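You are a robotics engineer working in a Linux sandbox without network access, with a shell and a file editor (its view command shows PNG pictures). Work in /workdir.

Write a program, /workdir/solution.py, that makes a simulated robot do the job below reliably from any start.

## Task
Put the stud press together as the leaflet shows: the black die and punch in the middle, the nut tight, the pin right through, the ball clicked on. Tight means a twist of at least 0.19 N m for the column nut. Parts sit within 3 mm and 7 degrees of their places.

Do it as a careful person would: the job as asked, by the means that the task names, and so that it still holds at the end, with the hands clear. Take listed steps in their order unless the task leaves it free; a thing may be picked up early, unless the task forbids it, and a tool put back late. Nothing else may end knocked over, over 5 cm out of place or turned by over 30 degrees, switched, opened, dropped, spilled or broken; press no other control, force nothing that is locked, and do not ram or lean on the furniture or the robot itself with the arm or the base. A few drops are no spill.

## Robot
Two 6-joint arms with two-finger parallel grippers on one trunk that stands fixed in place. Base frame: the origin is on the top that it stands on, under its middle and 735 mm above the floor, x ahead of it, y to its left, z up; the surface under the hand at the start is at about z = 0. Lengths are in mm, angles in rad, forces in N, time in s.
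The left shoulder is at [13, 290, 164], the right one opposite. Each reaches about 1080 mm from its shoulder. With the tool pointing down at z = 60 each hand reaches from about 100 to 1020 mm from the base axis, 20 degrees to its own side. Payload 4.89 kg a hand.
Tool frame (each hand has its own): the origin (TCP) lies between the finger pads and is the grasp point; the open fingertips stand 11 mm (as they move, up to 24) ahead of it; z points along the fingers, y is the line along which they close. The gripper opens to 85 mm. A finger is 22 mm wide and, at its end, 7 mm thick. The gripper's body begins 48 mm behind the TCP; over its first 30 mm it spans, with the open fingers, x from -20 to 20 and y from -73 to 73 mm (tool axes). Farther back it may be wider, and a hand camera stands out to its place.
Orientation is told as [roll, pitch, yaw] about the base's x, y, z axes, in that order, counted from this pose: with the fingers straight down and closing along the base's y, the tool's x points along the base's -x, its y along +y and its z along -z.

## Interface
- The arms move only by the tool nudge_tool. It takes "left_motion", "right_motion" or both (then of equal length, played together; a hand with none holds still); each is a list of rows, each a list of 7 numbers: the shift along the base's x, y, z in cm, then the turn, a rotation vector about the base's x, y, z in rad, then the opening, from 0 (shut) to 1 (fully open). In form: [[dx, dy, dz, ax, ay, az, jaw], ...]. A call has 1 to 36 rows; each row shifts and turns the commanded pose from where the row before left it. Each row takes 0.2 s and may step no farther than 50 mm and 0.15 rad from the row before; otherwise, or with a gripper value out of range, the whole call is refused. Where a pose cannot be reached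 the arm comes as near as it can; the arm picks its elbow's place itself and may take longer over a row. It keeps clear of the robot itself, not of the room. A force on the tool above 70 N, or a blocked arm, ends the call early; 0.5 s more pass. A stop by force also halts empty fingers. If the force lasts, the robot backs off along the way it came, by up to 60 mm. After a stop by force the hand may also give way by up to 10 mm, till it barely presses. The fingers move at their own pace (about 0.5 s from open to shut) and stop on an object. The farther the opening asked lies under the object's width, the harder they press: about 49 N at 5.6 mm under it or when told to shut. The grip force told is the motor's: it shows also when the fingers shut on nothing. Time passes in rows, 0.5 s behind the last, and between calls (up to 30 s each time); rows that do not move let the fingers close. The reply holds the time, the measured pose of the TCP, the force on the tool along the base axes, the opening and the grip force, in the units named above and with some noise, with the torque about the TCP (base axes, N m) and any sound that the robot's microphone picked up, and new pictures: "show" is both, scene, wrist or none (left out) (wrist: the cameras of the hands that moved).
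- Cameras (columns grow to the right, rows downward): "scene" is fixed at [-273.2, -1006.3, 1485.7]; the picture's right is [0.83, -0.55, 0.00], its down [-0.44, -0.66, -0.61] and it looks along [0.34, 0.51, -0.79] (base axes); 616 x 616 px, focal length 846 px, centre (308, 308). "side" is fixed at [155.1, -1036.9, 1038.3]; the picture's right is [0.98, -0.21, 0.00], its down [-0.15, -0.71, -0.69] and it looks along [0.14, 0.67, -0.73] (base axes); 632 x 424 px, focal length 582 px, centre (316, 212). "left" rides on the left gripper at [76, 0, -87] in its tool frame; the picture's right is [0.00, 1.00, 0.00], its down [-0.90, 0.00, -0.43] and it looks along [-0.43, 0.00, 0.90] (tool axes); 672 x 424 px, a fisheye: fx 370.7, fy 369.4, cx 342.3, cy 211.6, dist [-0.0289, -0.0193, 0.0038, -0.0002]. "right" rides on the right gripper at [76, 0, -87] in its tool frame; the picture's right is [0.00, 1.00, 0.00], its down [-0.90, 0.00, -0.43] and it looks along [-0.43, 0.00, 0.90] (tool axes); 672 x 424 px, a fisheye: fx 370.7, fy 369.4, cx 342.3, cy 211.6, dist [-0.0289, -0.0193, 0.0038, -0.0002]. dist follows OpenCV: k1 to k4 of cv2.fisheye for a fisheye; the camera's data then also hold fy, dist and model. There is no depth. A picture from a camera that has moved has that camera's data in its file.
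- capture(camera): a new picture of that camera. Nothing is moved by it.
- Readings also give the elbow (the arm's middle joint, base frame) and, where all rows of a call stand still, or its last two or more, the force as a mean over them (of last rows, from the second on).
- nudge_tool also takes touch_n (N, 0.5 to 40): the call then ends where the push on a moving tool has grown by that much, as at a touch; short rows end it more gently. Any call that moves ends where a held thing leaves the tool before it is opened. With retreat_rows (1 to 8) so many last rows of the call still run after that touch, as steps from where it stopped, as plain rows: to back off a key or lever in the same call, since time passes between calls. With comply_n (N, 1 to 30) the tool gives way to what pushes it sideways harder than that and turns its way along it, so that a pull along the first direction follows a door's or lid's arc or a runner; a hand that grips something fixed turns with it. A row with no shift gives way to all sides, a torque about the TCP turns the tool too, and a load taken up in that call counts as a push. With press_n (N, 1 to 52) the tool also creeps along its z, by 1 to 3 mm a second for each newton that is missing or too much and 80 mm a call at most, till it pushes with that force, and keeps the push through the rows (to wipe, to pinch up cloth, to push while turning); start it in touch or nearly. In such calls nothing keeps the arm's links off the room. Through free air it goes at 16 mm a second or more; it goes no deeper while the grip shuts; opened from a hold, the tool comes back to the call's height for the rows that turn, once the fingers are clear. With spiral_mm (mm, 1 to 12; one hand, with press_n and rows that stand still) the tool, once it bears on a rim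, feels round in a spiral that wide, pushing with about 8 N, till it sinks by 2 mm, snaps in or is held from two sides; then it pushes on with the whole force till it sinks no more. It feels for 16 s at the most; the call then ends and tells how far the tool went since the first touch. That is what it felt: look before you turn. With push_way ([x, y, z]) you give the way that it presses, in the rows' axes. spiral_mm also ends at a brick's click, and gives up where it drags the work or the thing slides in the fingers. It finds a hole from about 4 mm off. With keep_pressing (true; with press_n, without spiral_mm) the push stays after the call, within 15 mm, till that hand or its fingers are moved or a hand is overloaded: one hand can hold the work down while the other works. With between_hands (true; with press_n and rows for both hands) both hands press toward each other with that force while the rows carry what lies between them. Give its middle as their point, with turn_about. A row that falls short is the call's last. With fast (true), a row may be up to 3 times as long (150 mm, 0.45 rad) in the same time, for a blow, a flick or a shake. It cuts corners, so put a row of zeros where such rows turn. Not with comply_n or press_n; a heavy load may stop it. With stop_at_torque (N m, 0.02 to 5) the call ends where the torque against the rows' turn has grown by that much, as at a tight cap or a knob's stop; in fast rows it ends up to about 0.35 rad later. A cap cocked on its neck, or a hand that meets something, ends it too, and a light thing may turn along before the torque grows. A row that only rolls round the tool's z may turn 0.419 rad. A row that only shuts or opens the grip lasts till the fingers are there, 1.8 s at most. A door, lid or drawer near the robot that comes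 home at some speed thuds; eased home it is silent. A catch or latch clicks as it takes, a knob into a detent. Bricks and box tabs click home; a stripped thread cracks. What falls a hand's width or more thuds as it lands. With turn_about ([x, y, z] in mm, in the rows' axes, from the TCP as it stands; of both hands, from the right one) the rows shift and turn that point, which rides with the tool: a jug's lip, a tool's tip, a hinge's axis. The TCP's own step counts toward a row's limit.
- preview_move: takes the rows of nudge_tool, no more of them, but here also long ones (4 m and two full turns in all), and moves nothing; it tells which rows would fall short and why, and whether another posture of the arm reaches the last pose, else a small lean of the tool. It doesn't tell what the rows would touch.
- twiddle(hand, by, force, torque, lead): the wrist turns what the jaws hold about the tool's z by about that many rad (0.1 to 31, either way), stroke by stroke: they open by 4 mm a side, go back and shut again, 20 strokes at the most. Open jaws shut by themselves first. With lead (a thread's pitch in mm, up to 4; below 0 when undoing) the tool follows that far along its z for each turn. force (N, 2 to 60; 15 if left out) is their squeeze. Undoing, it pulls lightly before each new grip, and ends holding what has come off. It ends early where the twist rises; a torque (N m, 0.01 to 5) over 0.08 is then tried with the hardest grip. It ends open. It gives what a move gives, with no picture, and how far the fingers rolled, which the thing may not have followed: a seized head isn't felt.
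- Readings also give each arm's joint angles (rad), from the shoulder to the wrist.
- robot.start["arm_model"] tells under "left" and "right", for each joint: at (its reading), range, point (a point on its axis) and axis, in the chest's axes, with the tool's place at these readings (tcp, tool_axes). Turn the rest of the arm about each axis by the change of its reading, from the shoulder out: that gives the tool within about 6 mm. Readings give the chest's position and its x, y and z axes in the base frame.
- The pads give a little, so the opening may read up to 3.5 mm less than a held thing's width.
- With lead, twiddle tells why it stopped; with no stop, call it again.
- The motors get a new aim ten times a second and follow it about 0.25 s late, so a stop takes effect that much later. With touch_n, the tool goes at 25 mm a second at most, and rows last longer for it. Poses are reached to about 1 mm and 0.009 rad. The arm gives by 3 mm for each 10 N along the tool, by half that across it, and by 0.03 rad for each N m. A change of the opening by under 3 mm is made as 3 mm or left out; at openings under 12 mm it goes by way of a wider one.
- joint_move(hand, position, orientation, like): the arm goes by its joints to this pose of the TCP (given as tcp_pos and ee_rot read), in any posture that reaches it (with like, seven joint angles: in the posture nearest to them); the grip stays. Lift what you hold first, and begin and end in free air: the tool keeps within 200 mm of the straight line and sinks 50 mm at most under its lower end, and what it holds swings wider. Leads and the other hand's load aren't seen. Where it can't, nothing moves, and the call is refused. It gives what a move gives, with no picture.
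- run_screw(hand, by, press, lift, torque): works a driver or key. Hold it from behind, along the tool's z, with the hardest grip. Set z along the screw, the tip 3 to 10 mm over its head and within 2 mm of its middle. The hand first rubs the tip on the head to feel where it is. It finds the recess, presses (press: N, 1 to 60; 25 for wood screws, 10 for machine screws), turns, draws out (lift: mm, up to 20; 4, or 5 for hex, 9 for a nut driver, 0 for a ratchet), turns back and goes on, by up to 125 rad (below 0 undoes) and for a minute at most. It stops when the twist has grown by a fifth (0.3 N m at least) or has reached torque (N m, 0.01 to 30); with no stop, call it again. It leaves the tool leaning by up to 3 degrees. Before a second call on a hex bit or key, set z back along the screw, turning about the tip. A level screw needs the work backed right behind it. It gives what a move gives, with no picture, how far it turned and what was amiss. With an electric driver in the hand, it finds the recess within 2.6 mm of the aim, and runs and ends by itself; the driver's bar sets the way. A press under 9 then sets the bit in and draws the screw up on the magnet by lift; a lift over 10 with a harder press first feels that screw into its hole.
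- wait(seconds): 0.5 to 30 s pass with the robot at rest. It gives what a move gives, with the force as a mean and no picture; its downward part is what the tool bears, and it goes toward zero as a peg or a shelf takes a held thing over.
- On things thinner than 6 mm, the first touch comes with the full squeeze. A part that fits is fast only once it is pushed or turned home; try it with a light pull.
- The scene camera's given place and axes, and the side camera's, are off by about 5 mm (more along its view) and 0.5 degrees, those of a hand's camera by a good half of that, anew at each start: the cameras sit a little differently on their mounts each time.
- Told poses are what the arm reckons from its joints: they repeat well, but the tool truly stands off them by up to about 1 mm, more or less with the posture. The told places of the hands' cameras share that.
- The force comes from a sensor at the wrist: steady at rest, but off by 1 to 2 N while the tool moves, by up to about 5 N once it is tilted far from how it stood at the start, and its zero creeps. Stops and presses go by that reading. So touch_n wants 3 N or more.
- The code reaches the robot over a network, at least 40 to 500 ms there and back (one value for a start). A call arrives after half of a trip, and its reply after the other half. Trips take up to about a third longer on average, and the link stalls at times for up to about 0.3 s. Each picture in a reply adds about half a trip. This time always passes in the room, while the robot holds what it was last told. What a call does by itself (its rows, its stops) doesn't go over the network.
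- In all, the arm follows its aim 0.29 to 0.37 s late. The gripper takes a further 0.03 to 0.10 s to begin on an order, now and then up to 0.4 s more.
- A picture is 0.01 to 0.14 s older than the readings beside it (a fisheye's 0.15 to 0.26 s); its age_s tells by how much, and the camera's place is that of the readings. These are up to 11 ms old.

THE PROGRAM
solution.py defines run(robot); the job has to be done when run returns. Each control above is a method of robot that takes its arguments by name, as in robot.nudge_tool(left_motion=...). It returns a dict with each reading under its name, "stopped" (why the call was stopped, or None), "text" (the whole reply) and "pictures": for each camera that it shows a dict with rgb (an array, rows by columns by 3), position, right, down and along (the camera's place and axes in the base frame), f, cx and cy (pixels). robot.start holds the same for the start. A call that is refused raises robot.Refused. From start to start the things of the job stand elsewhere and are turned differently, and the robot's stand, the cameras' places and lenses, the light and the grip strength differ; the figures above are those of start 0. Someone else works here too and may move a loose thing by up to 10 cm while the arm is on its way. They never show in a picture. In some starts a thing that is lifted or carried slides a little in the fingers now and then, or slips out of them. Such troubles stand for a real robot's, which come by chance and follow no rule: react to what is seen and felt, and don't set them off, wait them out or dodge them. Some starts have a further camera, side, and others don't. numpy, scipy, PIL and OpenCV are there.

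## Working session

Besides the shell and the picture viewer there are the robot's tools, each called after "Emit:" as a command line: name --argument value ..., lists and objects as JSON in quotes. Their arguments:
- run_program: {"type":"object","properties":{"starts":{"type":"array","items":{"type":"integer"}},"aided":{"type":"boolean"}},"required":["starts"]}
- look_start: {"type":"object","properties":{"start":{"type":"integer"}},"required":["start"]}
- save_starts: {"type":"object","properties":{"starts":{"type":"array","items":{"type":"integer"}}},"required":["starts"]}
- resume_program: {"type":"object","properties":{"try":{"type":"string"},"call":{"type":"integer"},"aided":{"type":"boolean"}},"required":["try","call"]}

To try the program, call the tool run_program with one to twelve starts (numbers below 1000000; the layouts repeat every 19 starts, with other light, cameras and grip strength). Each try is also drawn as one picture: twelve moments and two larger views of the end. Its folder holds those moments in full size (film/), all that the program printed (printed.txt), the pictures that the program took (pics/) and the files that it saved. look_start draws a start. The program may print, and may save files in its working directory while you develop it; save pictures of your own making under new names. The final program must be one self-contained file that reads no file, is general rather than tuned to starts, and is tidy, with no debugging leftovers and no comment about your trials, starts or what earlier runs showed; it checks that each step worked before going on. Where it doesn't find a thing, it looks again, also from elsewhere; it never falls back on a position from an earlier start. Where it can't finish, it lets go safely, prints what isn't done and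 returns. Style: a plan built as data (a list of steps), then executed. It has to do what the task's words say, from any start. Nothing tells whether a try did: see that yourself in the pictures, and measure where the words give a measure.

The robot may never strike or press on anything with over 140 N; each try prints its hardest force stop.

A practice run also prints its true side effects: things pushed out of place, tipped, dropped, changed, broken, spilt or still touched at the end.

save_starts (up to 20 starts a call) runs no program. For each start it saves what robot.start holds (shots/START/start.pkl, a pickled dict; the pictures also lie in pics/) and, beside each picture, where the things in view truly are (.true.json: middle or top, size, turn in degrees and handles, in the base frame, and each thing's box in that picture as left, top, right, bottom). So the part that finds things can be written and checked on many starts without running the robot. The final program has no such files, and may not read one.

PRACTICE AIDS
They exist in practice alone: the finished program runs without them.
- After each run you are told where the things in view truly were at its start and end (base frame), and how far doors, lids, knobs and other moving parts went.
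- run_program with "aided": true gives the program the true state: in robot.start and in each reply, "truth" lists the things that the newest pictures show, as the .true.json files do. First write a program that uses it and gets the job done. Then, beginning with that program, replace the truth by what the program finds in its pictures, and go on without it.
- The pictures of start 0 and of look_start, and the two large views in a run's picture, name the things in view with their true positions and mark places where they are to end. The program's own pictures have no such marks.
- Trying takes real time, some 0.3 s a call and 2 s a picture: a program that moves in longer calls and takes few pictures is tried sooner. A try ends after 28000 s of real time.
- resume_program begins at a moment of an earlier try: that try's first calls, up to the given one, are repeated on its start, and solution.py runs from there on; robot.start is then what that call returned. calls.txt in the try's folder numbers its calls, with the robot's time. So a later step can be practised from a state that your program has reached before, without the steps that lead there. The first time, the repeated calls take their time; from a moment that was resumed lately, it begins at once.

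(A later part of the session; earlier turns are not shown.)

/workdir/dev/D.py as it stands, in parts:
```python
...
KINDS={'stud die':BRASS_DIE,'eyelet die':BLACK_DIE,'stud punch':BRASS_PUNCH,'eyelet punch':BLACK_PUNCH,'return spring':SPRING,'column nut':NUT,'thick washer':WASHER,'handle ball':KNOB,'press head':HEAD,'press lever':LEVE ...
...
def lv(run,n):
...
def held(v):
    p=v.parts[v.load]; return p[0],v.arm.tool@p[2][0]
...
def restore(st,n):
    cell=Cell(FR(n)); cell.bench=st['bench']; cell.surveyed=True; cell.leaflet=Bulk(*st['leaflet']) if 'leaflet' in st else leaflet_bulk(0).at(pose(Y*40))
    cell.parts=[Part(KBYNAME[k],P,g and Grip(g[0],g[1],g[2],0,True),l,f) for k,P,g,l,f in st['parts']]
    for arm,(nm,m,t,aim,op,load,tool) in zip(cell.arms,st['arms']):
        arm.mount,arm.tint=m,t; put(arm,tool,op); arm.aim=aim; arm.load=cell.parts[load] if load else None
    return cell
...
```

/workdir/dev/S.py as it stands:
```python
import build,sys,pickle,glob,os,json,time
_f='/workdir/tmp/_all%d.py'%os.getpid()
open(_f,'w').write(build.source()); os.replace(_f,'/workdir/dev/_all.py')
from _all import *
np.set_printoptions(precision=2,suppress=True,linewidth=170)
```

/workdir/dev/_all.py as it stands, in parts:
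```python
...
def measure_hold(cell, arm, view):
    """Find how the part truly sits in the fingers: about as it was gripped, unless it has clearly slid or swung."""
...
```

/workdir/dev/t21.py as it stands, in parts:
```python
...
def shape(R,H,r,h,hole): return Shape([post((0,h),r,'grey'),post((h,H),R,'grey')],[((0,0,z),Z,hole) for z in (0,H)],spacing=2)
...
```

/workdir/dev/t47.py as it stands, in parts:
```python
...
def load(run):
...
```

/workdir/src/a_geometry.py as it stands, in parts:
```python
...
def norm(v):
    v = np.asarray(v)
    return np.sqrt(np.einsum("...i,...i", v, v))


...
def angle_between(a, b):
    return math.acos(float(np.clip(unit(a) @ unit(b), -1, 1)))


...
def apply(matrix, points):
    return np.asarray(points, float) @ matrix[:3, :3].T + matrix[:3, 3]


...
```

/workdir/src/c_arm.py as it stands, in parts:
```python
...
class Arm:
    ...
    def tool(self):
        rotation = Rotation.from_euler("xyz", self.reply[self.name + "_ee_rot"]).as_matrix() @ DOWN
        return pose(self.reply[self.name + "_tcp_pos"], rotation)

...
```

```bash
cd /workdir && cat dev/x_log.py; cat dev/D.py | head -120
```

```text
# ---- development hooks
import pickle as _pk, time as _t, traceback as _tb, functools as _ft, resource as _rs
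_S=dict(n=0,cell=None,calls=0,depth=0)
def _f(x):
    if isinstance(x,np.ndarray): return str(np.round(x[:3,3] if x.shape==(4,4) else x,1).tolist()).replace(', ',' ')
    if isinstance(x,(float,np.floating)): return '%.2f'%x
    return str(x)
def log(*a):
    c=_S['cell']; clock=max(arm.reply['clock'] for arm in c.arms) if c else 0
    open('log.txt','a').write('%5.0f #%d '%(clock,_S['calls'])+' '.join(_f(x) for x in a)+'\n')
def _state():
    c=_S['cell']
    return dict(leaflet=list(vars(c.leaflet).values()),bench=c.bench,parts=[(p.kind.name,p.pose,p.grip and (p.grip.hold,p.grip.width,p.grip.cost),p.lost,bool(p.fitted)) for p in c.parts],
        arms=[(a.name,a.mount,a.tint,a.aim,a.opening,a.load and c.parts.index(a.load),a.tool) for a in c.arms],calls=_S['calls'])
def _save(view,tag):
    _S['n']+=1; name='v%03d_%s.pkl'%(_S['n'],tag.replace(' ','_'))
    _pk.dump(dict(png=cv2.imencode('.png',view.rgb)[1],told=view.told,camera=view.camera,focal=view.focal,centre=view.centre,lens=view.lens,size=view.size,hand=view.arm.name,
        screen=list(vars(view.screen).values()),state=_state(),truth=view.arm.reply.get('truth')),open(name,'wb')); return name[:4]
_view=Cell.view
def _v(self,arm):
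    v=_view(self,arm); v.tag=_save(v,[f.name for f in _tb.extract_stack() if f.name in('find_base','get_bearings','survey','examine','examine_ball','pick_up','hand_over','inspect_ball','line_up','second_look','come_over','look_over','fit_in','screw_down','carry_out')][-1]+'_'+_S.get('kind','')); return v
Cell.view=_v
def _wrap(name,after=None,before=None):
    f=globals()[name]
    @_ft.wraps(f)
    def g(*a,**k):
        t=_t.process_time(); b=before(*a,**k) if before else None
        try: r=f(*a,**k)
        except (Setback,Missing,Undone) as e: log('!!',name,str(e)[:100]); raise
        except Exception: log('CRASH',_tb.format_exc()); raise
        if after: log(name,*after(r,b,*a,**k),'cpu%.1f'%(_t.process_time()-t))
        return r
    globals()[name]=g
_tilt=lambda T:round(math.degrees(angle_between(T[:3,2],Z)))
_lean=lambda T:round(math.degrees(angle_between(T[:3,2],-Z)))
def _b(cell,T): return inverse(cell.bench)@T
_wrap('get_bearings',lambda r,b,c:(c.bench,heading(c.bench[:3,0])*1e3,*[a.mount for a in c.arms]))
_wrap('survey',lambda r,b,c,*a,**k:[' '.join('%s%s/%d'%(p.kind.name.replace('brass ','').replace('black ','b'),str(p.middle.round().astype(int).tolist()).replace(', ',' '),_tilt(p.pose)) for p in c.parts if not p.fitted)])
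_wrap('find_leaflet',lambda r,b,c,v:(c.leaflet.centre[0,0],c.leaflet.half[0,0,1]-217))
_idf=identify
def identify(w,*a,**k):
    r=_idf(w,*a,**k); _S['score']=[round(float(f[0]),2) for f in r]; return r
_wrap('examine',lambda r,b,c,p:(p.kind.name,[v.tag for v in r],p.middle,'moved',norm(p.middle-b),'tilt',_tilt(p.pose),_S.get('score')),lambda c,p:p.middle)
_wrap('examine_ball',lambda r,b,c,p,v,e:(len(v),-p.pose[:3,2]))
_wrap('choose_pick',lambda r,b,c,p,s:('NONE',) if r is None else (r[0].name,'lean',_lean(r[2]),'w',r[1].width,'cost',r[1].cost,'mid',apply(r[1].hold,p.kind.shape.centre),'rel',_lean(r[1].hold)))
_wrap('reach_in',lambda r,b,arm,tool,p:('corr',b,'miss',(arm.tool-tool)[:3,3],arm.reply['stopped'] or ''),lambda arm,tool,p:(tool-backed(arm.aim,-STANDOFF))[:3,3])
_wrap('pick_up',lambda r,b,c,p,a,g,t:('width',a.width,'F',a.force))
_wrap('hand_over',lambda r,b,c,g,s:(r.name,'width',r.width,r.tool,_lean(r.tool)))
_wrap('inspect_ball',lambda r,b,c,a:(r,(-a.load.grip.hold[:3,2]*100).round()))
_wrap('put_down',lambda r,b,c,a:(a.tool,))
def _hold(r,b,c,a,v):
    h=a.load.grip.hold; k=a.load.kind
    return v.tag,'d',apply(h,k.shape.centre)-apply(b,k.shape.centre),'rot',np.degrees(rotvec_of(h[:3,:3]@b[:3,:3].T))[1],'sup',edge_support(k.shape,a.tool@h,[v],c.things())
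_wrap('measure_hold',_hold,lambda c,a,v:a.load.grip.hold)
_wrap('line_up',lambda r,b,c,a,s:('drift',_S['drift'],'short',r[1],'lean',_lean(r[0]),'yaw',a.yaw_of(r[0])))
_dr=drift
def drift(c,v,p):
    r=_dr(c,v,p); _S['drift']=np.r_[apply(r,p.pose[:3,3])-p.pose[:3,3],heading(r[:3,0])*1e3]; return r
_lu=line_up
def line_up(c,a,s):
    r=_lu(c,a,s); _S['goal']=r[0]; _S['way']=s.way_in(c); return r
_mv=Arm.move
def _m(self,*g,**k):
    r=_mv(self,*g,**k)
    if ('touch_n' in k or 'press_n' in k) and _tb.extract_stack()[-2].name in('fit_in','click_on'):
        log('   ','spiral' if 'spiral_mm' in k else 'press' if 'press_n' in k else 'touch','off',(self.tool-_S['goal'])[:3,3],'F',self.force,'w',self.width,(r or '')[:60],self.reply.get('heard') or '')
    return r
Arm.move=_m
_sc=Arm.screw
def _s(self,*a):
    r=_sc(self,*a); log('    screw',self.tool,self.reply['stopped'],self.reply[self.name+'_joint angles'][-1],repr(self.reply['text'][:330])); return r
Arm.screw=_s
_wrap('fit_in')
_lk=likeness
def likeness(*a):
    r=_lk(*a); _S['like']=r; _S['likepose']=a[1]; return r
_wrap('is_seated',lambda r,b,c,p,s,v:(p.kind.name,r,[x.tag for x in v],'like',_S['like'],'off',(_S['likepose']-p.pose)[:3,3],'drift',_S['drift']),lambda *a:_S.update(like=0.))
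_ri=reach_in
def reach_in(*a):
    _S['prelike']=_S.get('like'); log('    like',_S.get('like')); return _ri(*a)
for _n in('screw_down','click_on','seek','make_ready','carry_out','withdraw'): _wrap(_n)
_co=carry_out
def carry_out(c,s):
    _S['kind']=s.kind.name; k=[i for i,x in enumerate(PLAN) if x is s][0]; _pk.dump(_state(),open('state%02d.pkl'%k,'wb'))
    log('== STEP',k,s.kind.name,'rss',_rs.getrusage(0).ru_maxrss//1024); return _co(c,s)
class _R:
    def __init__(s,r): s._r=r
    def __getattr__(s,n):
        x=getattr(s._r,n)
        if n in('nudge_tool','twiddle','capture','preview_move','wait'):
            def g(**k):
                _S['calls']+=1; r=x(**k)
                if r.get('heard') : log('    heard',r['heard'])
                if r.get('stopped') and 'touch_n' not in k and 'press_n' not in k and n!='twiddle' or 'out of reach' in r.get('text',''): log('    STOP',r.get('stopped'),[r[h+'_joint angles'] for h in HANDS] if 'out of reach' in r['text'] else '',_tb.extract_stack()[-3].name)
                return r
            return g
        return x
_ci=Cell.__init__
def _c(self,robot): _ci(self,robot); _S['cell']=self
Cell.__init__=_c
_run=run
def run(robot):
    try: _run(_R(robot)); log('END')
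    except Exception: log(_tb.format_exc()); raise
from S import *
class FakeArm:
    def __init__(s,name,mount): s.name=name; s.mount=mount; s.tint=None
def loadview(f,arm):
    d=pickle.load(open(f,'rb')); v=View.__new__(View)
    for k in ('rgb','told','focal','centre','lens','size'): setattr(v,k,d[k])
    v.screen=Bulk(*d['screen']); v.arm=arm[d['hand']]; v.camera=v.told@v.arm.mount; v.name=os.path.basename(f)[:-4]; v.data=d
    return v
def loadrun(d):
    arms={}
    for h in HANDS:
        m,bench=pickle.load(open(f'{d}/{h}.pkl','rb')); arms[h]=FakeArm(h,m)
    return [loadview(f,arms) for f in sorted(glob.glob(d+'/v[0-9]*.pkl'))],bench
def sheet(ims,cols,out):
    h=max(i.shape[0] for i in ims); w=max(i.shape[1] for i in ims)
    M=np.zeros(((len(ims)+cols-1)//cols*h,cols*w,3),np.uint8)
    for k,i in enumerate(ims): M[k//cols*h:k//cols*h+i.shape[0],k%cols*w:k%cols*w+i.shape[1]]=i if i.ndim==3 else i[...,None]
    cv2.imwrite(out,M)
def plain(v,sc=1,mask=False):
    im=(255*(v.rgb[...,::-1]/255.)**0.75)
    if mask: im=im*(0.5+0.5*v.free[...,None])
    im=cv2.resize(im.astype(np.uint8)[::-1,::-1],None,fx=sc,fy=sc,interpolation=cv2.INTER_AREA)
    cv2.putText(im,v.name,(3,12),0,0.45,(0,255,255),1); return im
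def overlay(v,items,others=CAMERA_POLE,size=300,margin=14,label='',dots=True,gamma=0.7,around=None):
    uv=np.concatenate([v.project(apply(T,sh.outline(apply(inverse(T),v.eye))[0] if others is CAMERA_POLE else Trace(v,sh,T,others).points)) for sh,T in items])
    al=np.concatenate([v.project(apply(T,sh.skin)) for sh,T in (around or items)])
    c=(al.min(0)+al.max(0))/2; half=(al.max(0)-al.min(0)).max()/2+margin; sc=size/2/half
    M=np.array([[-sc,0,size/2+sc*c[0]],[0,-sc,size/2+sc*c[1]]])
    im=cv2.warpAffine((255*(v.rgb[...,::-1]/255.)**gamma).astype(np.uint8),M,(size,size),flags=cv2.INTER_CUBIC)
    if dots:
        for p in uv@M[:,:2].T+M[:,2]: cv2.circle(im,(int(p[0]*16),int(p[1]*16)),12,(255,0,255),-1,cv2.LINE_AA,4)
    cv2.putText(im,label or v.name,(3,12),0,0.42,(0,255,255),1)
    return im
RUNS=[3,4,5,7,8,9,12,13,17,18]
def truth(r): return pickle.load(open(f'../runs/013_start{r}/truth.pkl','rb'))
def fixed(b): return (BASE_SHAPE.bulk+BOARD.bulk+HOLDERS+ROOM).at(b)+CAMERA_POLE
KINDS={'stud die':BRASS_DIE,'eyelet die':BLACK_DIE,'stud punch':BRASS_PUNCH,'eyelet punch':BLACK_PUNCH,'return spring':SPRING,'column nut':NUT,'thick washer':WASHER,'handle ball':KNOB,'press head':HEAD,'press lever':LEVER,'edge fence':FENCE,'pivot pin':PIN}
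def prep(r):
    vs,b=loadrun(f'../runs/013_start{r}'); F=fixed(b)
    g=apply(b,np.array([(x,y,11) for x in range(-130,180,15) for y in range(-400,400,15)]))
    for h in HANDS:
        m=[v for v in vs if v.arm.name==h and 'base' in v.name]
        m[0].arm.tint=np.median(np.concatenate([v.sample(v.rgb,v.project(g[v.shows(g,F)])) for v in m]),0)
    for v in vs: v.screen=v.screen+ROOM[1:].at(b)+CAMERA_POLE
    return vs,b,F
def judge(finds,T):
    out=[]
    for t in T:
        k=KINDS[t['name']]; c=[(norm(apply(f[2],k.shape.centre)-t['centre']),i) for i,f in enumerate(finds) if f[1] is k]
        if not c: out.append((k.name,None)); continue
        d,i=min(c); f=finds[i]; tilt=math.degrees(angle_between(f[2][:3,2],Z))
        if k.twins: tilt=min(tilt,180-tilt)
        dy=0
        if not k.round and t['tilt']<45: m=180 if k is FENCE else 360; dy=(math.degrees(heading(f[2][:3,0]))-90-t['yaw']+m/2)%m-m/2
        out.append((k.name,d,0 if k is KNOB else tilt-t['tilt'],dy,f[0],f,t))
    return out
KBYNAME={k.name:k for k in [BASE]+list(KINDS.values())}
def lv(run,n):
    f=glob.glob(f'../runs/{run}/v{n:03d}_*.pkl')[0]; d=pickle.load(open(f,'rb')); v=View.__new__(View)
    for k in ('told','focal','centre','lens','size','camera'): setattr(v,k,d[k])
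    v.rgb=cv2.imdecode(d['png'],1); st=d['state']; a=[a for a in st['arms'] if a[0]==d['hand']][0]
    v.arm=FakeArm(a[0],a[1]); v.arm.tint=a[2]; v.arm.aim=a[3]; v.arm.opening=a[4]; v.arm.tool=a[6]; v.load=a[5]
    v.screen=Bulk(*d['screen']); v.name=os.path.basename(f)[:-4]; v.data=d; v.state=st; v.bench=st['bench']
    v.parts=[(KBYNAME[p[0]],)+tuple(p[1:]) for p in st['parts']]
    v.truth=d['truth']
    return v
def things_of(v,*but):
    return sum([p[0].shape.bulk.at(p[1]) for i,p in enumerate(v.parts) if not(p[2] or p[3] or i in but or p[0] in but)],(BOARD.bulk+HOLDERS+ROOM+(Bulk(*v.state['leaflet']) if 'leaflet' in v.state else ROOM[:0])).at(v.bench)+CAMERA_POLE)
def held(v):
    p=v.parts[v.load]; return p[0],v.arm.tool@p[2][0]
class FR:
    def __init__(s,n): s.start=pickle.load(open(f'../shots/{n%19}/start.pkl','rb'))
def put(arm,T,width=None):
    arm.reply=dict(arm.reply); arm.reply[arm.name+'_tcp_pos']=T[:3,3].tolist(); arm.reply[arm.name+'_ee_rot']=Rotation.from_matrix(T[:3,:3]@DOWN).as_euler('xyz').tolist(); arm.aim=T
    if width is not None: arm.reply[arm.name+'_width']=width; arm.opening=width
def restore(st,n):
    cell=Cell(FR(n)); cell.bench=st['bench']; cell.surveyed=True; cell.leaflet=Bulk(*st['leaflet']) if 'leaflet' in st else leaflet_bulk(0).at(pose(Y*40))
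    cell.parts=[Part(KBYNAME[k],P,g and Grip(g[0],g[1],g[2],0,True),l,f) for k,P,g,l,f in st['parts']]
    for arm,(nm,m,t,aim,op,load,tool) in zip(cell.arms,st['arms']):
        arm.mount,arm.tint=m,t; put(arm,tool,op); arm.aim=aim; arm.load=cell.parts[load] if load else None
    return cell
class Mock:
    """kinematic stand-in for the robot"""
    class Refused(Exception): pass
    def __init__(s,cell): s.cell=cell; s.start=cell.robot.start; s.rows=0; s.T={a.name:a.aim for a in cell.arms}; s.w={a.name:a.opening for a in cell.arms}
    def nudge_tool(s,**k):
        for a in s.cell.arms:
            for r in k.get(a.name+'_motion',[]):
                T=s.T[a.name]; s.T[a.name]=pose(T[:3,3]+np.array(r[:3])*10,turn(r[3:6])@T[:3,:3]); s.w[a.name]=max(r[6]*85,getattr(s,'grasp',0)); s.rows+=1
            if a.load: s.w[a.name]=a.load.grip.width
        rep=dict(stopped=None,text='',pictures={},clock=s.rows*.2)
        for h,T in s.T.items():
            rep.update({h+'_tcp_pos':T[:3,3].tolist(),h+'_ee_rot':Rotation.from_matrix(T[:3,:3]@DOWN).as_euler('xyz').tolist(),h+'_width':s.w[h],h+'_wrist_force':[0,0,0]})
        return rep
def mock(cell):
    m=Mock(cell); cell.robot=m
    for a in cell.arms: a.robot=m
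    return m
```

```bash
cd /workdir && sed -n 58,122p src/b_models.py; cat src/d_vision.py
```

```text
    + [box((44.1, 71.6), (10.3 * side, 18.3 * side), (14.8, 72.6), "grey") for side in SIDES]
    + [box((COLUMN_X - 17.9, COLUMN_X + 17.9), (10.7 * side, 17.9 * side), (0, 69.3), "grey") for side in SIDES]
    + [box((COLUMN_X + 10.7 * side, COLUMN_X + 17.9 * side), (-10.7, 10.7), (0, 69.3), "grey") for side in SIDES],
    [((0, y, 18), Z, 9.2) for y in STATIONS] + [((PIVOT_X, 18.3 * side, 60.8), Y, 4.4) for side in SIDES], spacing=3)
WASHER_SHAPE = Shape([post((0, 6.4), 16.6, "black")], [((0, 0, z), Z, 4.2) for z in (0, 6.4)], spacing=2)
NUT_SHAPE = Shape([post((0, 4.8), 8.3, "grey"), post((4.8, 14.6), 15.2, "grey")],
                  [((0, 0, z), Z, 4.1) for z in (0, 14.6)], spacing=2)
SPRING_SHAPE = Shape([post((0, 23.4), 8.0, "blue")], spacing=2, ribbed=True)
LEVER_SHAPE = Shape(
    [box((-7.2, 7.2), (-65.1, 65.1), (0, 12.3), "red"), box((7.2, 66.7), (-8.8, 8.8), (0, 17.7), "red"),
     rod((10, 0, 16), (HANDLE_X, 0, 59.5), 5, "red"), post((59.5, 79), 5, "red", at=(HANDLE_X, 0)),
     post((79, 92.3), 4.1, at=(HANDLE_X, 0))],
    [((PIVOT_X, 8.8 * side, 9.2), Y, 4.0) for side in SIDES], spacing=3)
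PIN_SHAPE = Shape([post((0, 42), 3.8), post((42, 59.5), 10.1, "yellow")], spacing=2)
KNOB_RADIUS, KNOB_FLAT = 15.5, 13.3  # from the ball's centre to its skin, and to the flat round its hole
KNOB_SHAPE = Shape([ball((0, 0, KNOB_FLAT), KNOB_RADIUS, "black")], spacing=2)


def leaning(*angles):
    """Directions that lean from z by these angles."""
    return [(math.sin(angle), 0, math.cos(angle)) for angle in angles]


def half_turn(axis, about):
    return turned(np.eye(4), turn(np.pi * axis), np.array(about, float))


def pinches(across, width, *centres):
    """Places where the fingers can take a part, as (middle, closing direction, width)."""
    return [(np.array(centre, float), across, width) for centre in centres]


def girths(width, *heights):
    return pinches(X, width, *(Z * height for height in heights))


@dataclass(eq=False)
class Kind:
    """A sort of part.  `rests` and `falls` are its directions that may point up: as laid out, and after a fall."""
    name: str
    shape: Shape
    paint: str
    rests: list
    falls: list
    pinches: list  # the best first
    round: bool = True  # it is the same however it is turned about its z
    twins: tuple = ()  # other turns that leave it the same

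    @cached_property
    def symmetries(self):
        spins = np.arange(0, 2 * np.pi, np.pi / 12) if self.round else [0]
        return np.array([twin @ pose(rotation=turn(Z * spin)) for twin in (np.eye(4), *self.twins) for spin in spins])

    def apart(self, one, other):
        """How far points of the part lie from each other in these two poses."""
        ends = self.shape.centre + self.shape.radius * (np.array([Z, -Z]) if self.round else np.array([X, -X, Y, -Y, Z]))
        return min(norm(apply(one, ends) - apply(other @ twin, ends)).max() for twin in (np.eye(4), *self.twins))

    @cached_property
    def probes(self):
        return self.shape.skin[::1 + len(self.shape.skin) // 700]

    def gaps(self, placing, others, points=None):
        """How far points of the part's skin are from the others; a thin stem may stand in anything round."""
        points = self.probes if points is None else points
# ---------------------------------------------------------------- pictures and fitting

def ramp(values, low, high):
    return np.clip((values - low) / (high - low), 0, 1)


def paint_share(colours, paint):
    """How likely each of these colours (log RGB, with the board's at 0) is that paint."""
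    red, green, blue = np.moveaxis(colours, -1, 0)
    warm, yellow = red - green, green - blue
    if paint == "green":
        return ramp(yellow - warm, 0.1, 0.25) * ramp(-warm, 0.1, 0.2)
    if paint == "blue":
        return ramp(-yellow, 0.2, 0.32) * ramp(-warm, 0.1, 0.2)
    if paint == "yellow":
        return np.maximum(ramp(yellow, 0.28, 0.5), 0.6 * ramp(red, 0.35, 0.5) * ramp(yellow, -0.1, 0.1))
    if paint == "red":
        return ramp(warm - 0.25 * yellow, 0.2, 0.4)
    neutral = ramp(np.maximum(abs(warm + 0.04), abs(yellow + 0.06)), 0.36, 0.22)
    return neutral * (ramp(green, -0.5, -0.95) if paint == "black" else ramp(green, -1.05, -0.7))


def squared_slopes(image):
    """Gradients as squared vectors, so that light-dark and dark-light edges count alike."""
    across, down = (np.atleast_3d(cv2.Scharr(image, cv2.CV_32F, *order)) / 32 for order in ((1, 0), (0, 1)))
    return np.dstack([(across ** 2 - down ** 2).sum(2), 2 * (across * down).sum(2)])


class View:
    """A picture from a hand's fisheye camera.  `screen` is the robot's own bulk as it stood."""

    def __init__(self, picture, arm, screen):
        axes = np.array([picture["right"], picture["down"], picture["along"]]).T
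        self.told = pose(picture["position"], Rotation.from_matrix(axes).as_matrix())
        self.focal, self.centre = np.array([picture["f"], picture["fy"]]), np.array([picture["cx"], picture["cy"]])
        self.lens = np.array([*picture["dist"][::-1], 1.0])
        self.rgb, self.size = picture["rgb"], np.array(picture["rgb"].shape[1::-1])
        self.arm, self.screen = arm, screen
        self.camera = self.told @ arm.mount

    @property
    def eye(self):
        return self.camera[:3, 3]

    def moved(self, change):
        """The same view, with the camera and its screen moved in this way."""
        view = copy.copy(self)
        view.camera, view.screen = change @ self.camera, self.screen.at(change)
        return view

    def project(self, points, camera=None):
        local = apply(inverse(self.camera if camera is None else camera), points)
        radial = np.maximum(norm(local[..., :2]), 1e-9)
        angle = np.minimum(np.arctan2(radial, local[..., 2]), 1.45)
        return local[..., :2] * (angle * np.polyval(self.lens, angle ** 2) / radial)[..., None] * self.focal + self.centre

    def rays(self, pixels):
        flat = (pixels - self.centre) / self.focal
        angle = radial = np.maximum(norm(flat), 1e-9)
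        for _ in range(6):
            angle = radial / np.polyval(self.lens, angle ** 2)
        local = np.concatenate([flat * (np.sin(angle) / radial)[..., None], np.cos(angle)[..., None]], -1)
        return local @ self.camera[:3, :3].T

    def sample(self, image, pixels):
        pixels = pixels.astype(np.float32)
        return cv2.remap(image, pixels if pixels.ndim == 3 else pixels[None], None, cv2.INTER_LINEAR).reshape(
            pixels.shape[:-1] + image.shape[2:]) if pixels.size else np.zeros(pixels.shape[:-1] + image.shape[2:])

    def shows(self, points, others):
        """Which points lie in the picture and are hidden neither by the robot nor by the other bulk."""
        pixels, sight = self.project(points), self.eye - points
        shown = ((pixels > 4) & (pixels < self.size - 5)).all(-1)
        if shown.any():
            middle, reach = points[shown].mean(0), norm(np.ptp(points[shown], axis=0)) / 2 + 12
            line = np.linspace(middle, self.eye, math.ceil(norm(middle - self.eye) / 20) + 1)
            bulk = self.screen + others
            bulk = bulk[bulk.distances(line).min(1) < reach]
            shown[shown] = bulk.hit(points[shown], unit(sight[shown]), 0.8) > norm(sight[shown]) - 12
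        return shown

    @cached_property
    def free(self):
        """1 where the robot does not hide the view."""
        grid = np.stack(np.meshgrid(*(np.arange(3.5, side, 8) for side in self.size)), -1)
        rays = self.rays(grid).reshape(-1, 3)
        free = np.isinf(self.screen.hit(self.eye + 12 * rays, rays)).reshape(grid.shape[:2]).astype(np.float32)
        return cv2.resize(cv2.erode(free, np.ones((3, 3))), tuple(map(int, self.size)))

    def shade(self, rgb):
        """Log colours, counted from the board's."""
        return np.log((rgb + np.float32(8)) / np.float32(self.arm.tint + 8))

    def colours(self, blur):
        return self.shade(cv2.GaussianBlur(self.rgb.astype(np.float32), (0, 0), blur))

    @cached_property
    def soft(self):
        return cv2.GaussianBlur(self.rgb, (0, 0), 1)

    @cached_property
    def slopes(self):
        return squared_slopes(cv2.GaussianBlur(np.log(self.rgb + np.float32(25)), (0, 0), 0.7))

    @cached_property
    def blue_slopes(self):
        mask = cv2.morphologyEx(paint_share(self.colours(1), "blue"), cv2.MORPH_CLOSE, np.ones((5, 5)))
        return squared_slopes(cv2.GaussianBlur(0.25 * mask, (0, 0), 1.2))

    def edges_near(self, slopes, pixels, normals, reach):
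        """Offset and contrast of the likeliest edge along each normal."""
        offsets = np.arange(-reach - 0.5, reach + 0.6, 0.25)
        slopes = self.sample(slopes, pixels[:, None] + offsets[:, None] * normals[:, None])
        u, v = normals.T[..., None]
        contrast = np.sqrt(np.maximum(slopes[..., 0] * (u * u - v * v) + slopes[..., 1] * 2 * u * v, 0))
        contrast = ndimage.gaussian_filter1d(contrast, 2, axis=1, mode="nearest")
        before, here, after = contrast[:, :-2], contrast[:, 1:-1], contrast[:, 2:]
        merit = ((here >= before) & (here > after)) * np.sqrt(here) * np.exp(-1.4 * (offsets[1:-1] / reach) ** 2)
        best = np.arange(len(pixels)), merit.argmax(1)
        bend = np.minimum(before[best] - 2 * here[best] + after[best], -1e-9)
        fraction = np.clip(0.5 * (before[best] - after[best]) / bend, -0.5, 0.5)
        return offsets[1:-1][best[1]] + 0.25 * fraction, here[best] * (merit[best] > 0)


def rarity(tangents):
    """Weights that let the few edges across a long part count against the many along it."""
    spread = tangents.T @ tangents / len(tangents)
    return 1 / (0.1 + np.einsum("ij,jk,ik->i", tangents, spread, tangents))


class Trace:
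    """The outline of a shape in one view, matched to the picture's edges."""

    def __init__(self, view, shape, placing, others):
        points, tangents = shape.outline(apply(inverse(placing), view.eye))
        slant = norm(cross(tangents, unit(points - apply(inverse(placing), view.eye))))
        shown = view.shows(apply(placing, points), others) & (slant > 0.15)
        self.view, self.shape, self.points, self.tangents = view, shape, points[shown], tangents[shown]
        self.slopes = view.blue_slopes if shape.ribbed else view.slopes
        self.slop = 1 + shape.ribbed * 0.3 * view.focal[0] / norm(view.eye - placing[:3, 3])

    def match(self, placing, reach):
        pixels = self.view.project(apply(placing, self.points))
        self.normals = unit(self.view.project(apply(placing, self.points + 0.1 * self.tangents)) - pixels) @ [[0, 1], [-1, 0]]
        self.offsets, contrast = self.view.edges_near(self.slopes, pixels, self.normals, reach * self.slop)
        if self.shape in (SPRING_SHAPE, KNOB_SHAPE):  # these look swollen or shrunk, depending on what lies behind them
            outward = self.outward(placing)
            self.offsets -= outward * np.clip(np.median(outward * self.offsets), -self.slop, self.slop)
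        self.targets = pixels + self.offsets[:, None] * self.normals
        self.weights = np.clip((contrast - 0.008) / 0.03, 0, 1)
        return self

    def outward(self, placing):
        """1 where a point's normal leads away from the shape's middle, -1 where it leads towards it."""
        spokes = self.view.project(apply(placing, self.points)) - self.view.project(apply(placing, self.shape.centre))
        return np.sign((spokes * self.normals).sum(1))

    def misses(self, placing, camera=None):
        return ((self.view.project(apply(placing, self.points), camera) - self.targets) * self.normals).sum(1) / self.slop

    @property
    def support(self):
        """For each point, how well an edge lies right under it."""
        return self.weights * np.exp(-0.5 * (self.offsets / self.slop / 1.2) ** 2)


def solve(misses, weights, values, leeway, scale):
    """Robust Gauss-Newton steps on `misses(values)`; each value is drawn towards 0 by its leeway."""
    for _ in range(3):
        miss = misses(values)
        slope = np.stack([(misses(values + 1e-3 * change) - miss) / 1e-3 for change in np.diag(leeway)], 1)
        weighted = slope.T * weights / (1 + (miss / scale) ** 2) / scale ** 2
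        pull = values / np.maximum(leeway, 1e-9)
        values = values - leeway * np.linalg.solve(weighted @ slope + np.eye(len(values)), weighted @ miss + pull)
    return values


def nudged(placing, values, about, axes=np.eye(3)):
    return shifted(turned(placing, turn(axes @ values[3:6]), about), axes @ values[:3])


def fit(shape, start, views, others, leeway, reaches=(5, 3.5, 2.5, 2, 1.5), axes=np.eye(3)):
    """The pose near `start` in which the shape's outline lies on the edges in the views.

    `leeway` tells how far it is expected to be shifted along, and turned about, each of the axes.
    """
    values, placing, about = np.zeros(6), start, apply(start, shape.centre)
    for number, reach in enumerate(reaches):
        if number % 2 == 0:
            traces = [trace for view in views if len((trace := Trace(view, shape, placing, others)).points) > 8]
        if not traces:
            break
        weights = np.concatenate([trace.match(placing, reach).weights * min(1, 40 / len(trace.points)) for trace in traces])
        values = solve(lambda v: np.concatenate([trace.misses(nudged(start, v, about, axes)) for trace in traces]),
                       weights, values, np.array(leeway, float), 0.35 * reach)
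        placing = nudged(start, values, about, axes)
    return placing


def edge_support(shape, placing, views, others):
    traces = [trace.match(placing, 2) for view in views if len((trace := Trace(view, shape, placing, others)).points) > 8]
    if not traces:
        return 0.0
    return np.average(np.concatenate([trace.support for trace in traces]),
                      weights=rarity(np.concatenate([trace.tangents for trace in traces])))


def calibrate(views, bench, others):
    """Where the camera truly sits on its hand, and where the bench stands, from views of the press's base."""
    traces = []
    for view in views:
        placing = fit(BASE_SHAPE, bench, [view], others, (6, 6, 6, 0.02, 0.02, 0.02), (12, 9, 6, 4, 3, 2, 1.5))
        traces.append(Trace(view, BASE_SHAPE, placing, others).match(placing, 1.5))

    def unpack(values):
        return nudged(np.eye(4), values[:6], np.zeros(3)), nudged(bench, values[6:], bench[:3, 3])

    def misses(values):
        mount, placing = unpack(values)
        return np.concatenate([trace.misses(placing, trace.view.told @ mount) for trace in traces])

    weights = np.concatenate([trace.weights * 40 / len(trace.points) for trace in traces])
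    values, leeway = np.zeros(12), np.array([3, 3, 4, 0.008, 0.008, 0.008, 20, 20, 0.7, 0, 0, 0.1])
    for scale in (8, 3, 1.5):
        values = solve(misses, weights, values, leeway, scale)
    return *unpack(values), np.average(np.abs(misses(values)), weights=weights)
```

```bash
cd /workdir && cat src/e_finder.py; cat dev/build.py; cat dev/v.py
```

```text
# ---------------------------------------------------------------- finding things

class Volume:
    """What the views agree on in each cell of a box, outside the known things: level edges, and paints."""

    def __init__(self, views, low, high, cell, paints, known):
        self.low, self.pitch = np.array(low, float), np.array([cell, cell, 2 * cell])
        self.counts = np.ceil((high - self.low) / self.pitch / [4, 4, 1]).astype(int) * [4, 4, 1]
        self.strides = np.array([1, self.counts[0], self.counts[0] * self.counts[1]])
        size = tuple(map(int, self.counts[:2]))
        sparse = [np.arange(1.5, count, 4) for count in size]
        floor = self.low + np.stack([*np.meshgrid(*sparse), np.zeros((len(sparse[1]), len(sparse[0])))], -1) * cell
        sums = np.zeros((3 + len(paints), *self.counts[::-1]), np.float32)
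        for view in views:
            blur = max(0.7, 0.45 * cell * view.focal[0] / max(view.eye[2], norm(view.eye - floor).min()))
            image = np.dstack([view.colours(blur), view.free])
            for level, layer in enumerate(np.moveaxis(sums, 1, 0)):
                pixels = cv2.resize(view.project(floor + Z * level * self.pitch[2]).astype(np.float32), size)
                flat = view.sample(image, pixels)
                weight = cv2.erode(flat[..., 3], np.ones((3, 3)))
                left, top, width, height = cv2.boundingRect((weight > 0).astype(np.uint8))
                if min(width, height) < 3:
                    continue
                window = np.s_[top:top + height, left:left + width]
                colours = np.ascontiguousarray(flat[window][..., :3])
                along, across = (cv2.Sobel(colours, cv2.CV_32F, *order, scale=1 / 8) for order in ((1, 0), (0, 1)))
                a, b, c = (np.einsum("...i,...i", *pair) for pair in ((along, along), (across, across), (along, across)))
                shares = [paint_share(colours, paint) for paint in paints]
                for total, term in zip(layer, [1, (a - b) / (a + b + 0.003), 2 * c / (a + b + 0.003), *shares]):
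                    total[window] += weight[window] * term
        sums[1:] /= np.maximum(sums[0], 1.7)
        sums = sums.reshape(len(sums), -1)
        marked = np.flatnonzero(sum(abs(values) for values in sums[1:]) > 0.3)
        marked = marked[self.place(marked)[:, 2] > BOARD_TOP + 2]
        places = self.place(marked)
        for k in range(len(known.half)):
            sums[:, marked[known[k:k + 1].distance(places) < 1.5]] = 0
        self.edges, self.paints = sums[1:3], dict(zip(paints, sums[3:]))

    def place(self, cells):
        return self.low + np.asarray(cells)[..., None] // self.strides % self.counts * self.pitch

    def search(self, shape, paint, up, headings, heights):
        """The best (merit, pose) for each heading, with the shape's `up` up and its lowest point within `heights`."""
        tilt = turn_onto(up, Z)
        template = Template(shape, paint, tuple(unit(up)))
        coloured = paint in self.paints
        evidence = self.paints.get(paint)
        anchor = template.painted[0] if coloured else template.edges[0]
        first, last = np.clip(np.round((np.add(heights, anchor[2] - template.foot) - self.low[2]) / self.pitch[2]), 0, None).astype(int)
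        band = np.s_[first * self.strides[2]:(last + 1) * self.strides[2]]
        starts = band.start + np.flatnonzero((evidence[band] if coloured else np.hypot(*self.edges[:, band])) > 0.3)
        for angle in headings if len(starts) else ():
            spin, cells, merit = turn(Z * angle), starts, 0.0

            def read(values, points):
                offsets = np.round((points - anchor) @ spin.T / self.pitch).astype(int) @ self.strides
                return values.take(cells[:, None] + offsets, mode="clip")

            for chunk, keep in ((np.s_[:2], 0.25), (np.s_[2:8], 0.2), (np.s_[8:20], 0.2), (np.s_[20:], 1)):
                directions = 2 * (template.directions[chunk] + angle)
                merit = merit - sum(read(values, template.edges[chunk]) @ (wave(directions) * template.level[chunk])
                                    for values, wave in zip(self.edges, (np.cos, np.sin)))
                if coloured:
                    merit = merit + (read(evidence, template.painted[chunk]) - 0.6 * read(evidence, template.halo[chunk])).sum(1)
                count = min(len(cells), max(150, int(keep * len(cells))))
                best = np.argpartition(-merit, count - 1)[:count]
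                cells, merit = cells[best], merit[best]
            places, merit = self.place(cells[np.argsort(-merit)]), -np.sort(-merit)
            for _ in range(30 if len(headings) == 1 else 5):
                if not len(merit):
                    break
                yield merit[0] / Template.COUNT, pose(places[0] - spin @ anchor, spin @ tilt)
                apart = norm((places - places[0])[:, :2]) > 12
                places, merit = places[apart], merit[apart]


@lru_cache(maxsize=None)
class Template:
    """Samples of a shape as seen from above: on its edges, on its paint and just beside it."""
    COUNT = 60

    def __init__(self, shape, paint, up):
        tilt, pick = turn_onto(up, Z), np.random.default_rng(0).permutation

        def some(count):
            return np.resize(pick(count), self.COUNT)

        points, tangents = (values @ tilt.T for values in shape.outline(shape.centre + 2000 * np.array(up)))
        level = np.flatnonzero(abs(tangents[:, 2]) < 0.8)
        odds = rarity(tangents[level])
        level = np.random.default_rng(0).choice(level, self.COUNT, len(level) < self.COUNT, odds / odds.sum())
        self.edges, self.directions = points[level], np.arctan2(tangents[level, 1], tangents[level, 0])
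        self.level = norm(tangents[level, :2])
        points, normals, _ = shape.painted(paint)
        painted = points - 1.5 * normals
        self.painted = painted[some(len(painted))] @ tilt.T
        self.painted[0] = self.painted[(shape.bulk.distance(self.painted @ tilt) - 0.02 * self.painted[:, 2]).argmin()]
        halo = points + 6 * normals
        halo = halo[np.isinf(shape.bulk.hit(halo + 200 * np.array(up), -np.array([up]), -4))]
        self.halo, self.foot = halo[some(len(halo))] @ tilt.T, (shape.skin @ up).min()


def paint_support(shape, paint, placing, views, others):
    """How much of the shape's visible paint the views show where it should be."""
    faces = shape.painted(paint)
    points, normals, owners = (values[::1 + len(values) // 200] for values in faces)
    points, normals = apply(placing, points), normals @ placing[:3, :3].T
    seen, sums = np.zeros((2, len(shape.solids)))
    for view in views:
        shown = (normals * unit(view.eye - points)).sum(1) > 0.3
        shown[shown] = view.shows(points[shown], others + shape.bulk.at(placing))
        np.add.at(seen, owners[shown], 1)
        np.add.at(sums, owners[shown], paint_share(view.shade(view.sample(view.soft, view.project(points[shown]))), paint))
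    return math.exp(np.average(np.log((sums + 0.1) / (seen + 0.1)), weights=np.minimum(seen, 15))) if seen.any() else 0.0


def best_views(views, point, others, count=4):
    """The nearest few of the views that show the point, from directions well apart."""
    costs = {view: norm(view.eye - point) / 200 + norm(view.project(point) - view.centre) / 400
             for view in views if view.shows(point[None], others)[0]}
    chosen = []
    while costs and len(chosen) < count:
        chosen.append(min(costs, key=costs.get))
        costs = {view: cost + 2 * max(0, 0.6 - angle_between(view.eye - point, chosen[-1].eye - point))
                 for view, cost in costs.items() if view is not chosen[-1]}
    return chosen


def likeness(kind, placing, views, others):
    """From 0 to 1, how well the views show a part of this kind in this pose."""
    return edge_support(kind.shape, placing, views, others) * math.sqrt(paint_support(kind.shape, kind.paint, placing, views, others))


def refine(kind, guess, views, others):
    """Fits the part to the views again and again while that makes it likelier; gives (likeness, kind, pose)."""
    scale = np.mean([view.focal[0] / norm(view.eye - apply(guess, kind.shape.centre)) for view in views])
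    reach, best = scale * (2.5 + 0.04 * kind.shape.radius), (-1, kind, guess)
    for _ in range(3):
        placing = fit(kind.shape, best[2], views, others, (3, 3, 1.5, 0.1, 0.1, 0.1), np.geomspace(max(reach, 3), 1.6, 4))
        score = likeness(kind, placing, views, others) - 0.03 * max(0, kind.misfit(placing, others) - 1.5)
        gain, best = score - best[0], max(best, (score, kind, placing), key=lambda find: find[0])
        if gain < 0.02 or score < 0.2:
            break
    return best


def polish(find, views, others):
    """Tries a doubtful find leaning in other ways, and a fence slid along itself, for as long as that makes it likelier."""
    for _ in range(3):
        score, kind, placing = find
        if score < 0.72:
            guesses = [turned(placing, turn(0.17 * axis), apply(placing, kind.probes.mean(0))) for axis in circle(6)]
            guesses += [placing @ pose(Y * slide) for slide in (-30, -18, -8, 8, 18, 30) if kind is FENCE]
            find = max((refine(kind, guess, views, others) for guess in guesses), key=lambda find: find[0])
        if find[0] < score + 0.015:
            return score, kind, placing
    return find


def identify(wanted, views, low, high, others, cell, fallen=False, hints=(), effort=1):
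    """Finds parts of the wanted kinds in a box; gives a list of (likeness, kind, pose), the surest first."""
    known = others.near((low + high) / 2, norm(high - low) / 2)
    volume = Volume(views, low, high, cell, sorted({kind.paint for kind in wanted} - {"grey"}), known)
    finds = [refine(kind, placing, views, others) for kind, placing in hints]
    for kind in dict.fromkeys(wanted):
        guesses, tries = [], 4 * effort * (1 + wanted.count(kind))
        for up in kind.rests + kind.falls * fallen:
            count = 1 if kind.round and abs(up[2]) == 1 else max(16, round(np.pi * kind.shape.radius / cell))
            guesses += volume.search(kind.shape, kind.paint, up, steps(np.pi, 2 * np.pi / count), (-2, high[2] if fallen else 21))
        guesses.sort(key=lambda guess: -guess[0])
        rested = guesses[:2]
        for merit, guess in guesses[2:60 * tries]:
            sunk = kind.gaps(guess, others).min()
            if abs(sunk) < 11:
                guess = shifted(guess, -Z * sunk)
                rested.append((merit - 0.02 * abs(sunk) - 0.06 * kind.misfit(guess, others), guess))
            if len(rested) > 15 * tries:
                break
        tried = []
        for merit, guess in sorted(rested, key=lambda guess: -guess[0]):
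            centre = apply(guess, kind.shape.centre)
            near = [other for other in tried if norm(apply(other, kind.shape.centre) - centre) < 0.5 * kind.shape.radius + 6]
            if len(near) >= 4 or any(kind.apart(guess, other) < 0.15 * kind.shape.radius + 6 for other in near):
                continue
            tried.append(guess)
            chosen = best_views(views, centre, others[:0])
            if len(chosen) > 1:
                finds.append(refine(kind, guess, chosen, others))
            if len(tried) >= tries:
                break
    chosen, wanted, standing = [], list(wanted), others[others.centre[:, 0, 2] > BOARD_TOP]
    for find in sorted(finds, key=lambda find: -find[0] - 0.002 * min(find[1].shape.radius, 40)):
        _, kind, placing = find
        if kind in wanted and not kind.overlaps(placing, sum((other.shape.bulk.at(at) for _, other, at in chosen), standing)):
            chosen.append(polish(find, best_views(views, apply(placing, kind.shape.centre), others[:0]), others))
            wanted.remove(kind)
    return chosen
import glob,sys
def source(upto='z'):
    return '\n\n'.join(open(f).read().strip('\n')+'\n' for f in sorted(glob.glob('/workdir/src/*.py')) if f.split('/')[-1][0]<=upto)
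if __name__=='__main__':
    extra=''.join('\n\n'+open(f).read() for f in sys.argv[2:])
    open('/workdir/solution.py','w').write(source(sys.argv[1] if len(sys.argv)>1 else 'z')+extra)
"""v.py run n1 n2 ... [-m margin] [-s size] [-at x,y,z] : crops around the held part / given point, with model dots"""
from D import *
import argparse
ap=argparse.ArgumentParser(); ap.add_argument('items',nargs='+'); ap.add_argument('-m',type=float,default=90); ap.add_argument('-s',type=int,default=400); ap.add_argument('-c',type=int,default=4)
ap.add_argument('-at'); ap.add_argument('-full',action='store_true'); ap.add_argument('-dots',action='store_true'); ap.add_argument('-t'); a=ap.parse_args()
ims=[]
for it in a.items:
    if 'start' in it: run=it; continue
    v=lv(run,int(it)); lab=run.split('_')[1][5:]+' '+v.name
    if a.t and v.truth: print(lab,[(t['name'].split()[0],[int(x) for x in t['centre']],t['tilt']) for t in v.truth if any(w in t['name'] for w in a.t.split(','))])
    if a.full: v.name=lab; ims.append(plain(v,a.s/672)); continue
    if a.at: P=apply(v.bench,[float(x) for x in a.at.split(',')])
    elif v.load: k,T=held(v); P=apply(T,k.shape.centre)
    else: P=apply(v.arm.tool,(0,0,55))
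    items=[(p[0].shape,p[1]) for p in v.parts if not p[2] and not p[3]]+([(held(v)[0].shape,held(v)[1])] if v.load else [])
    ims.append(overlay(v,items,things_of(v),size=a.s,margin=a.m,dots=a.dots,label=lab,around=[(Shape([ball((0,0,0),1)],spacing=.5),pose(P))],gamma=.8))
sheet(ims,min(a.c,len(ims)),'../tmp/o.png')
```

```bash
cd /workdir/dev && python3 v.py 022_start26 70 71 72 73 74 79 80 91 -at 0,0,115 -m 70 -s 360 -t spring; grep -n "" ../runs/022_start26/calls.txt | sed -n 168,178p | cut -c1-260
```

```text
26 v070_pick_up_spring [('return', [295, 43, 114], 0), ('return', [135, -55, 8], 90), ('return', [469, 22, 23], 0)]
26 v071_line_up_spring [('return', [295, 43, 114], 0), ('return', [135, -55, 8], 90), ('return', [295, -10, 139], 0)]
26 v072_carry_out_spring [('return', [295, 43, 114], 0), ('return', [135, -55, 8], 90), ('return', [299, -12, 113], 75)]
26 v073_second_look_spring [('return', [295, 43, 114], 0), ('return', [135, -55, 8], 90), ('return', [299, -12, 113], 75)]
26 v074_second_look_spring [('return', [295, 43, 114], 0), ('return', [135, -55, 8], 90), ('return', [299, -12, 113], 75)]
26 v079_line_up_spring [('return', [295, 43, 114], 0), ('return', [135, -55, 8], 90), ('return', [294, -11, 143], 2)]
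26 v080_carry_out_spring [('return', [294, 42, 114], 0), ('return', [135, -55, 8], 90), ('return', [294, -10, 114], 0)]
26 v091_line_up_spring [('return', [294, 42, 114], 0), ('return', [294, -61, 140], 1), ('return', [294, -10, 114], 0)]
168:168 645.8 s nudge_tool
169:169 648.9 s nudge_tool
170:170 653.2 s nudge_tool
171:171 655.0 s nudge_tool
172:172 656.1 s nudge_tool
173:173 657.2 s nudge_tool
174:174 659.1 s nudge_tool
175:175 660.9 s nudge_tool
176:176 663.0 s nudge_tool
177:177 666.3 s nudge_tool
178:178 670.7 s nudge_tool
```

View /workdir/tmp/o.png

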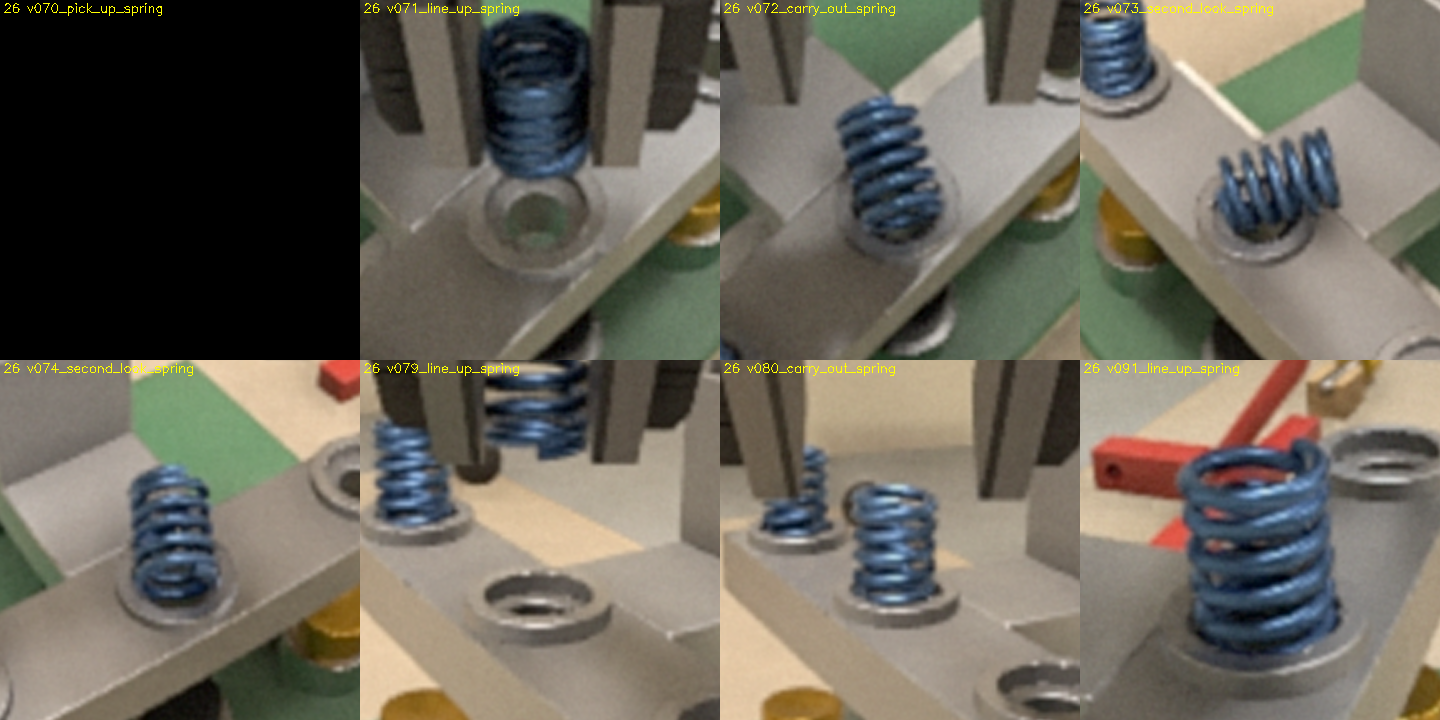

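```bash
cd /workdir/dev && cat S.py && cat > t61.py <<'EOF'
"""hold errors vs truth at line_up views"""
from D import *
import sys,re
want=sys.argv[1]
rows=[]
for d in sorted(glob.glob('../runs/02[0-9]_start*')):
    run=os.path.basename(d)
    for f in sorted(glob.glob(d+'/v*_line_up_%s.pkl'%want)):
        n=int(os.path.basename(f)[1:4]); v=lv(run,n)
        if not v.truth or not v.load: continue
        k,T=held(v)
        cell=restore(v.state,int(run.split('start')[1])); arm=[a for a in cell.arms if a.name==v.arm.name][0]
        c=[t for t in v.truth if KINDS.get(t['name']) is k]
        if not c: continue
        t=min(c,key=lambda t:norm(np.array(t['centre'])-apply(T,k.shape.centre)))
        before=apply(T,k.shape.centre)-t['centre']
        measure_hold(cell,arm,v)
        T2=arm.tool@arm.load.grip.hold
        after=apply(T2,k.shape.centre)-t['centre']
        lean=math.degrees(angle_between(arm.tool[:3,2],-Z))
        rows.append((before,after))
        if norm(after)>1.9 or norm(before)>2.2: print(run,n,'lean %d'%lean,'before',before.round(1),'after',after.round(1),'tilt',t['tilt'],'mine %.0f'%min(math.degrees(angle_between(T2[:3,2],Z)),math.degrees(angle_between(T2[:3,2],-Z))))
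b,a=np.array(rows).transpose(1,0,2)
print(len(b),'before mean',b.mean(0).round(2),'sd',b.std(0).round(2),'after',a.mean(0).round(2),a.std(0).round(2))
EOF
python3 t61.py spring
```

```text
import build,sys,pickle,glob,os,json,time
_f='/workdir/tmp/_all%d.py'%os.getpid()
open(_f,'w').write(build.source()); os.replace(_f,'/workdir/dev/_all.py')
from _all import *
np.set_printoptions(precision=2,suppress=True,linewidth=170)
020_start15 92 lean 0 before [-0.2  0.1  0.4] after [ 0.1  1.6 -2.8] tilt 0 mine 0
020_start18 76 lean 44 before [-1.3 -1.1  1.7] after [-1.  -1.4  1.3] tilt 180 mine 0
020_start7 79 lean 0 before [-0.2  0.4 -0.1] after [ 0.4 -1.  -3.5] tilt 0 mine 0
020_start7 86 lean 29 before [-0.2 -1.5  0.8] after [ 0.3 -2.9  0.8] tilt 9 mine 0
021_start11 87 lean 0 before [-0.7 -1.2  0.8] after [-1.2 -2.   0.5] tilt 0 mine 0
021_start13 83 lean 0 before [ 0.3  0.3 -2.7] after [ 0.3  2.  -2.3] tilt 0 mine 0
021_start22 79 lean 0 before [-0.8 -1.2  0.3] after [-0.8 -1.8  0.1] tilt 0 mine 0
021_start29 68 lean 0 before [-0.7 -1.4 -4.2] after [ 0.9  1.8 -3. ] tilt 0 mine 0
021_start6 65 lean 15 before [ 1.2 -0.   0.9] after [ 1.3 -1.3  0.7] tilt 0 mine 0
022_start26 66 lean 0 before [-0.5 -2.1  0.1] after [-1.2 -1.7  0.4] tilt 1 mine 0
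022_start26 71 lean 0 before [-0.1  0.1  0.3] after [ 0.6 -0.7 -3.3] tilt 0 mine 0
022_start26 79 lean 45 before [ 1.   1.  -2.6] after [ 0.8  1.6 -1. ] tilt 2 mine 0
022_start33 67 lean 0 before [-0.1 -1.2 -0.5] after [-1.1 -1.9 -0.7] tilt 0 mine 0
83 before mean [-0.   -0.11  0.08] sd [0.59 0.74 0.89] after [-0.2  -0.38 -0.12] [0.64 0.93 0.95]
```

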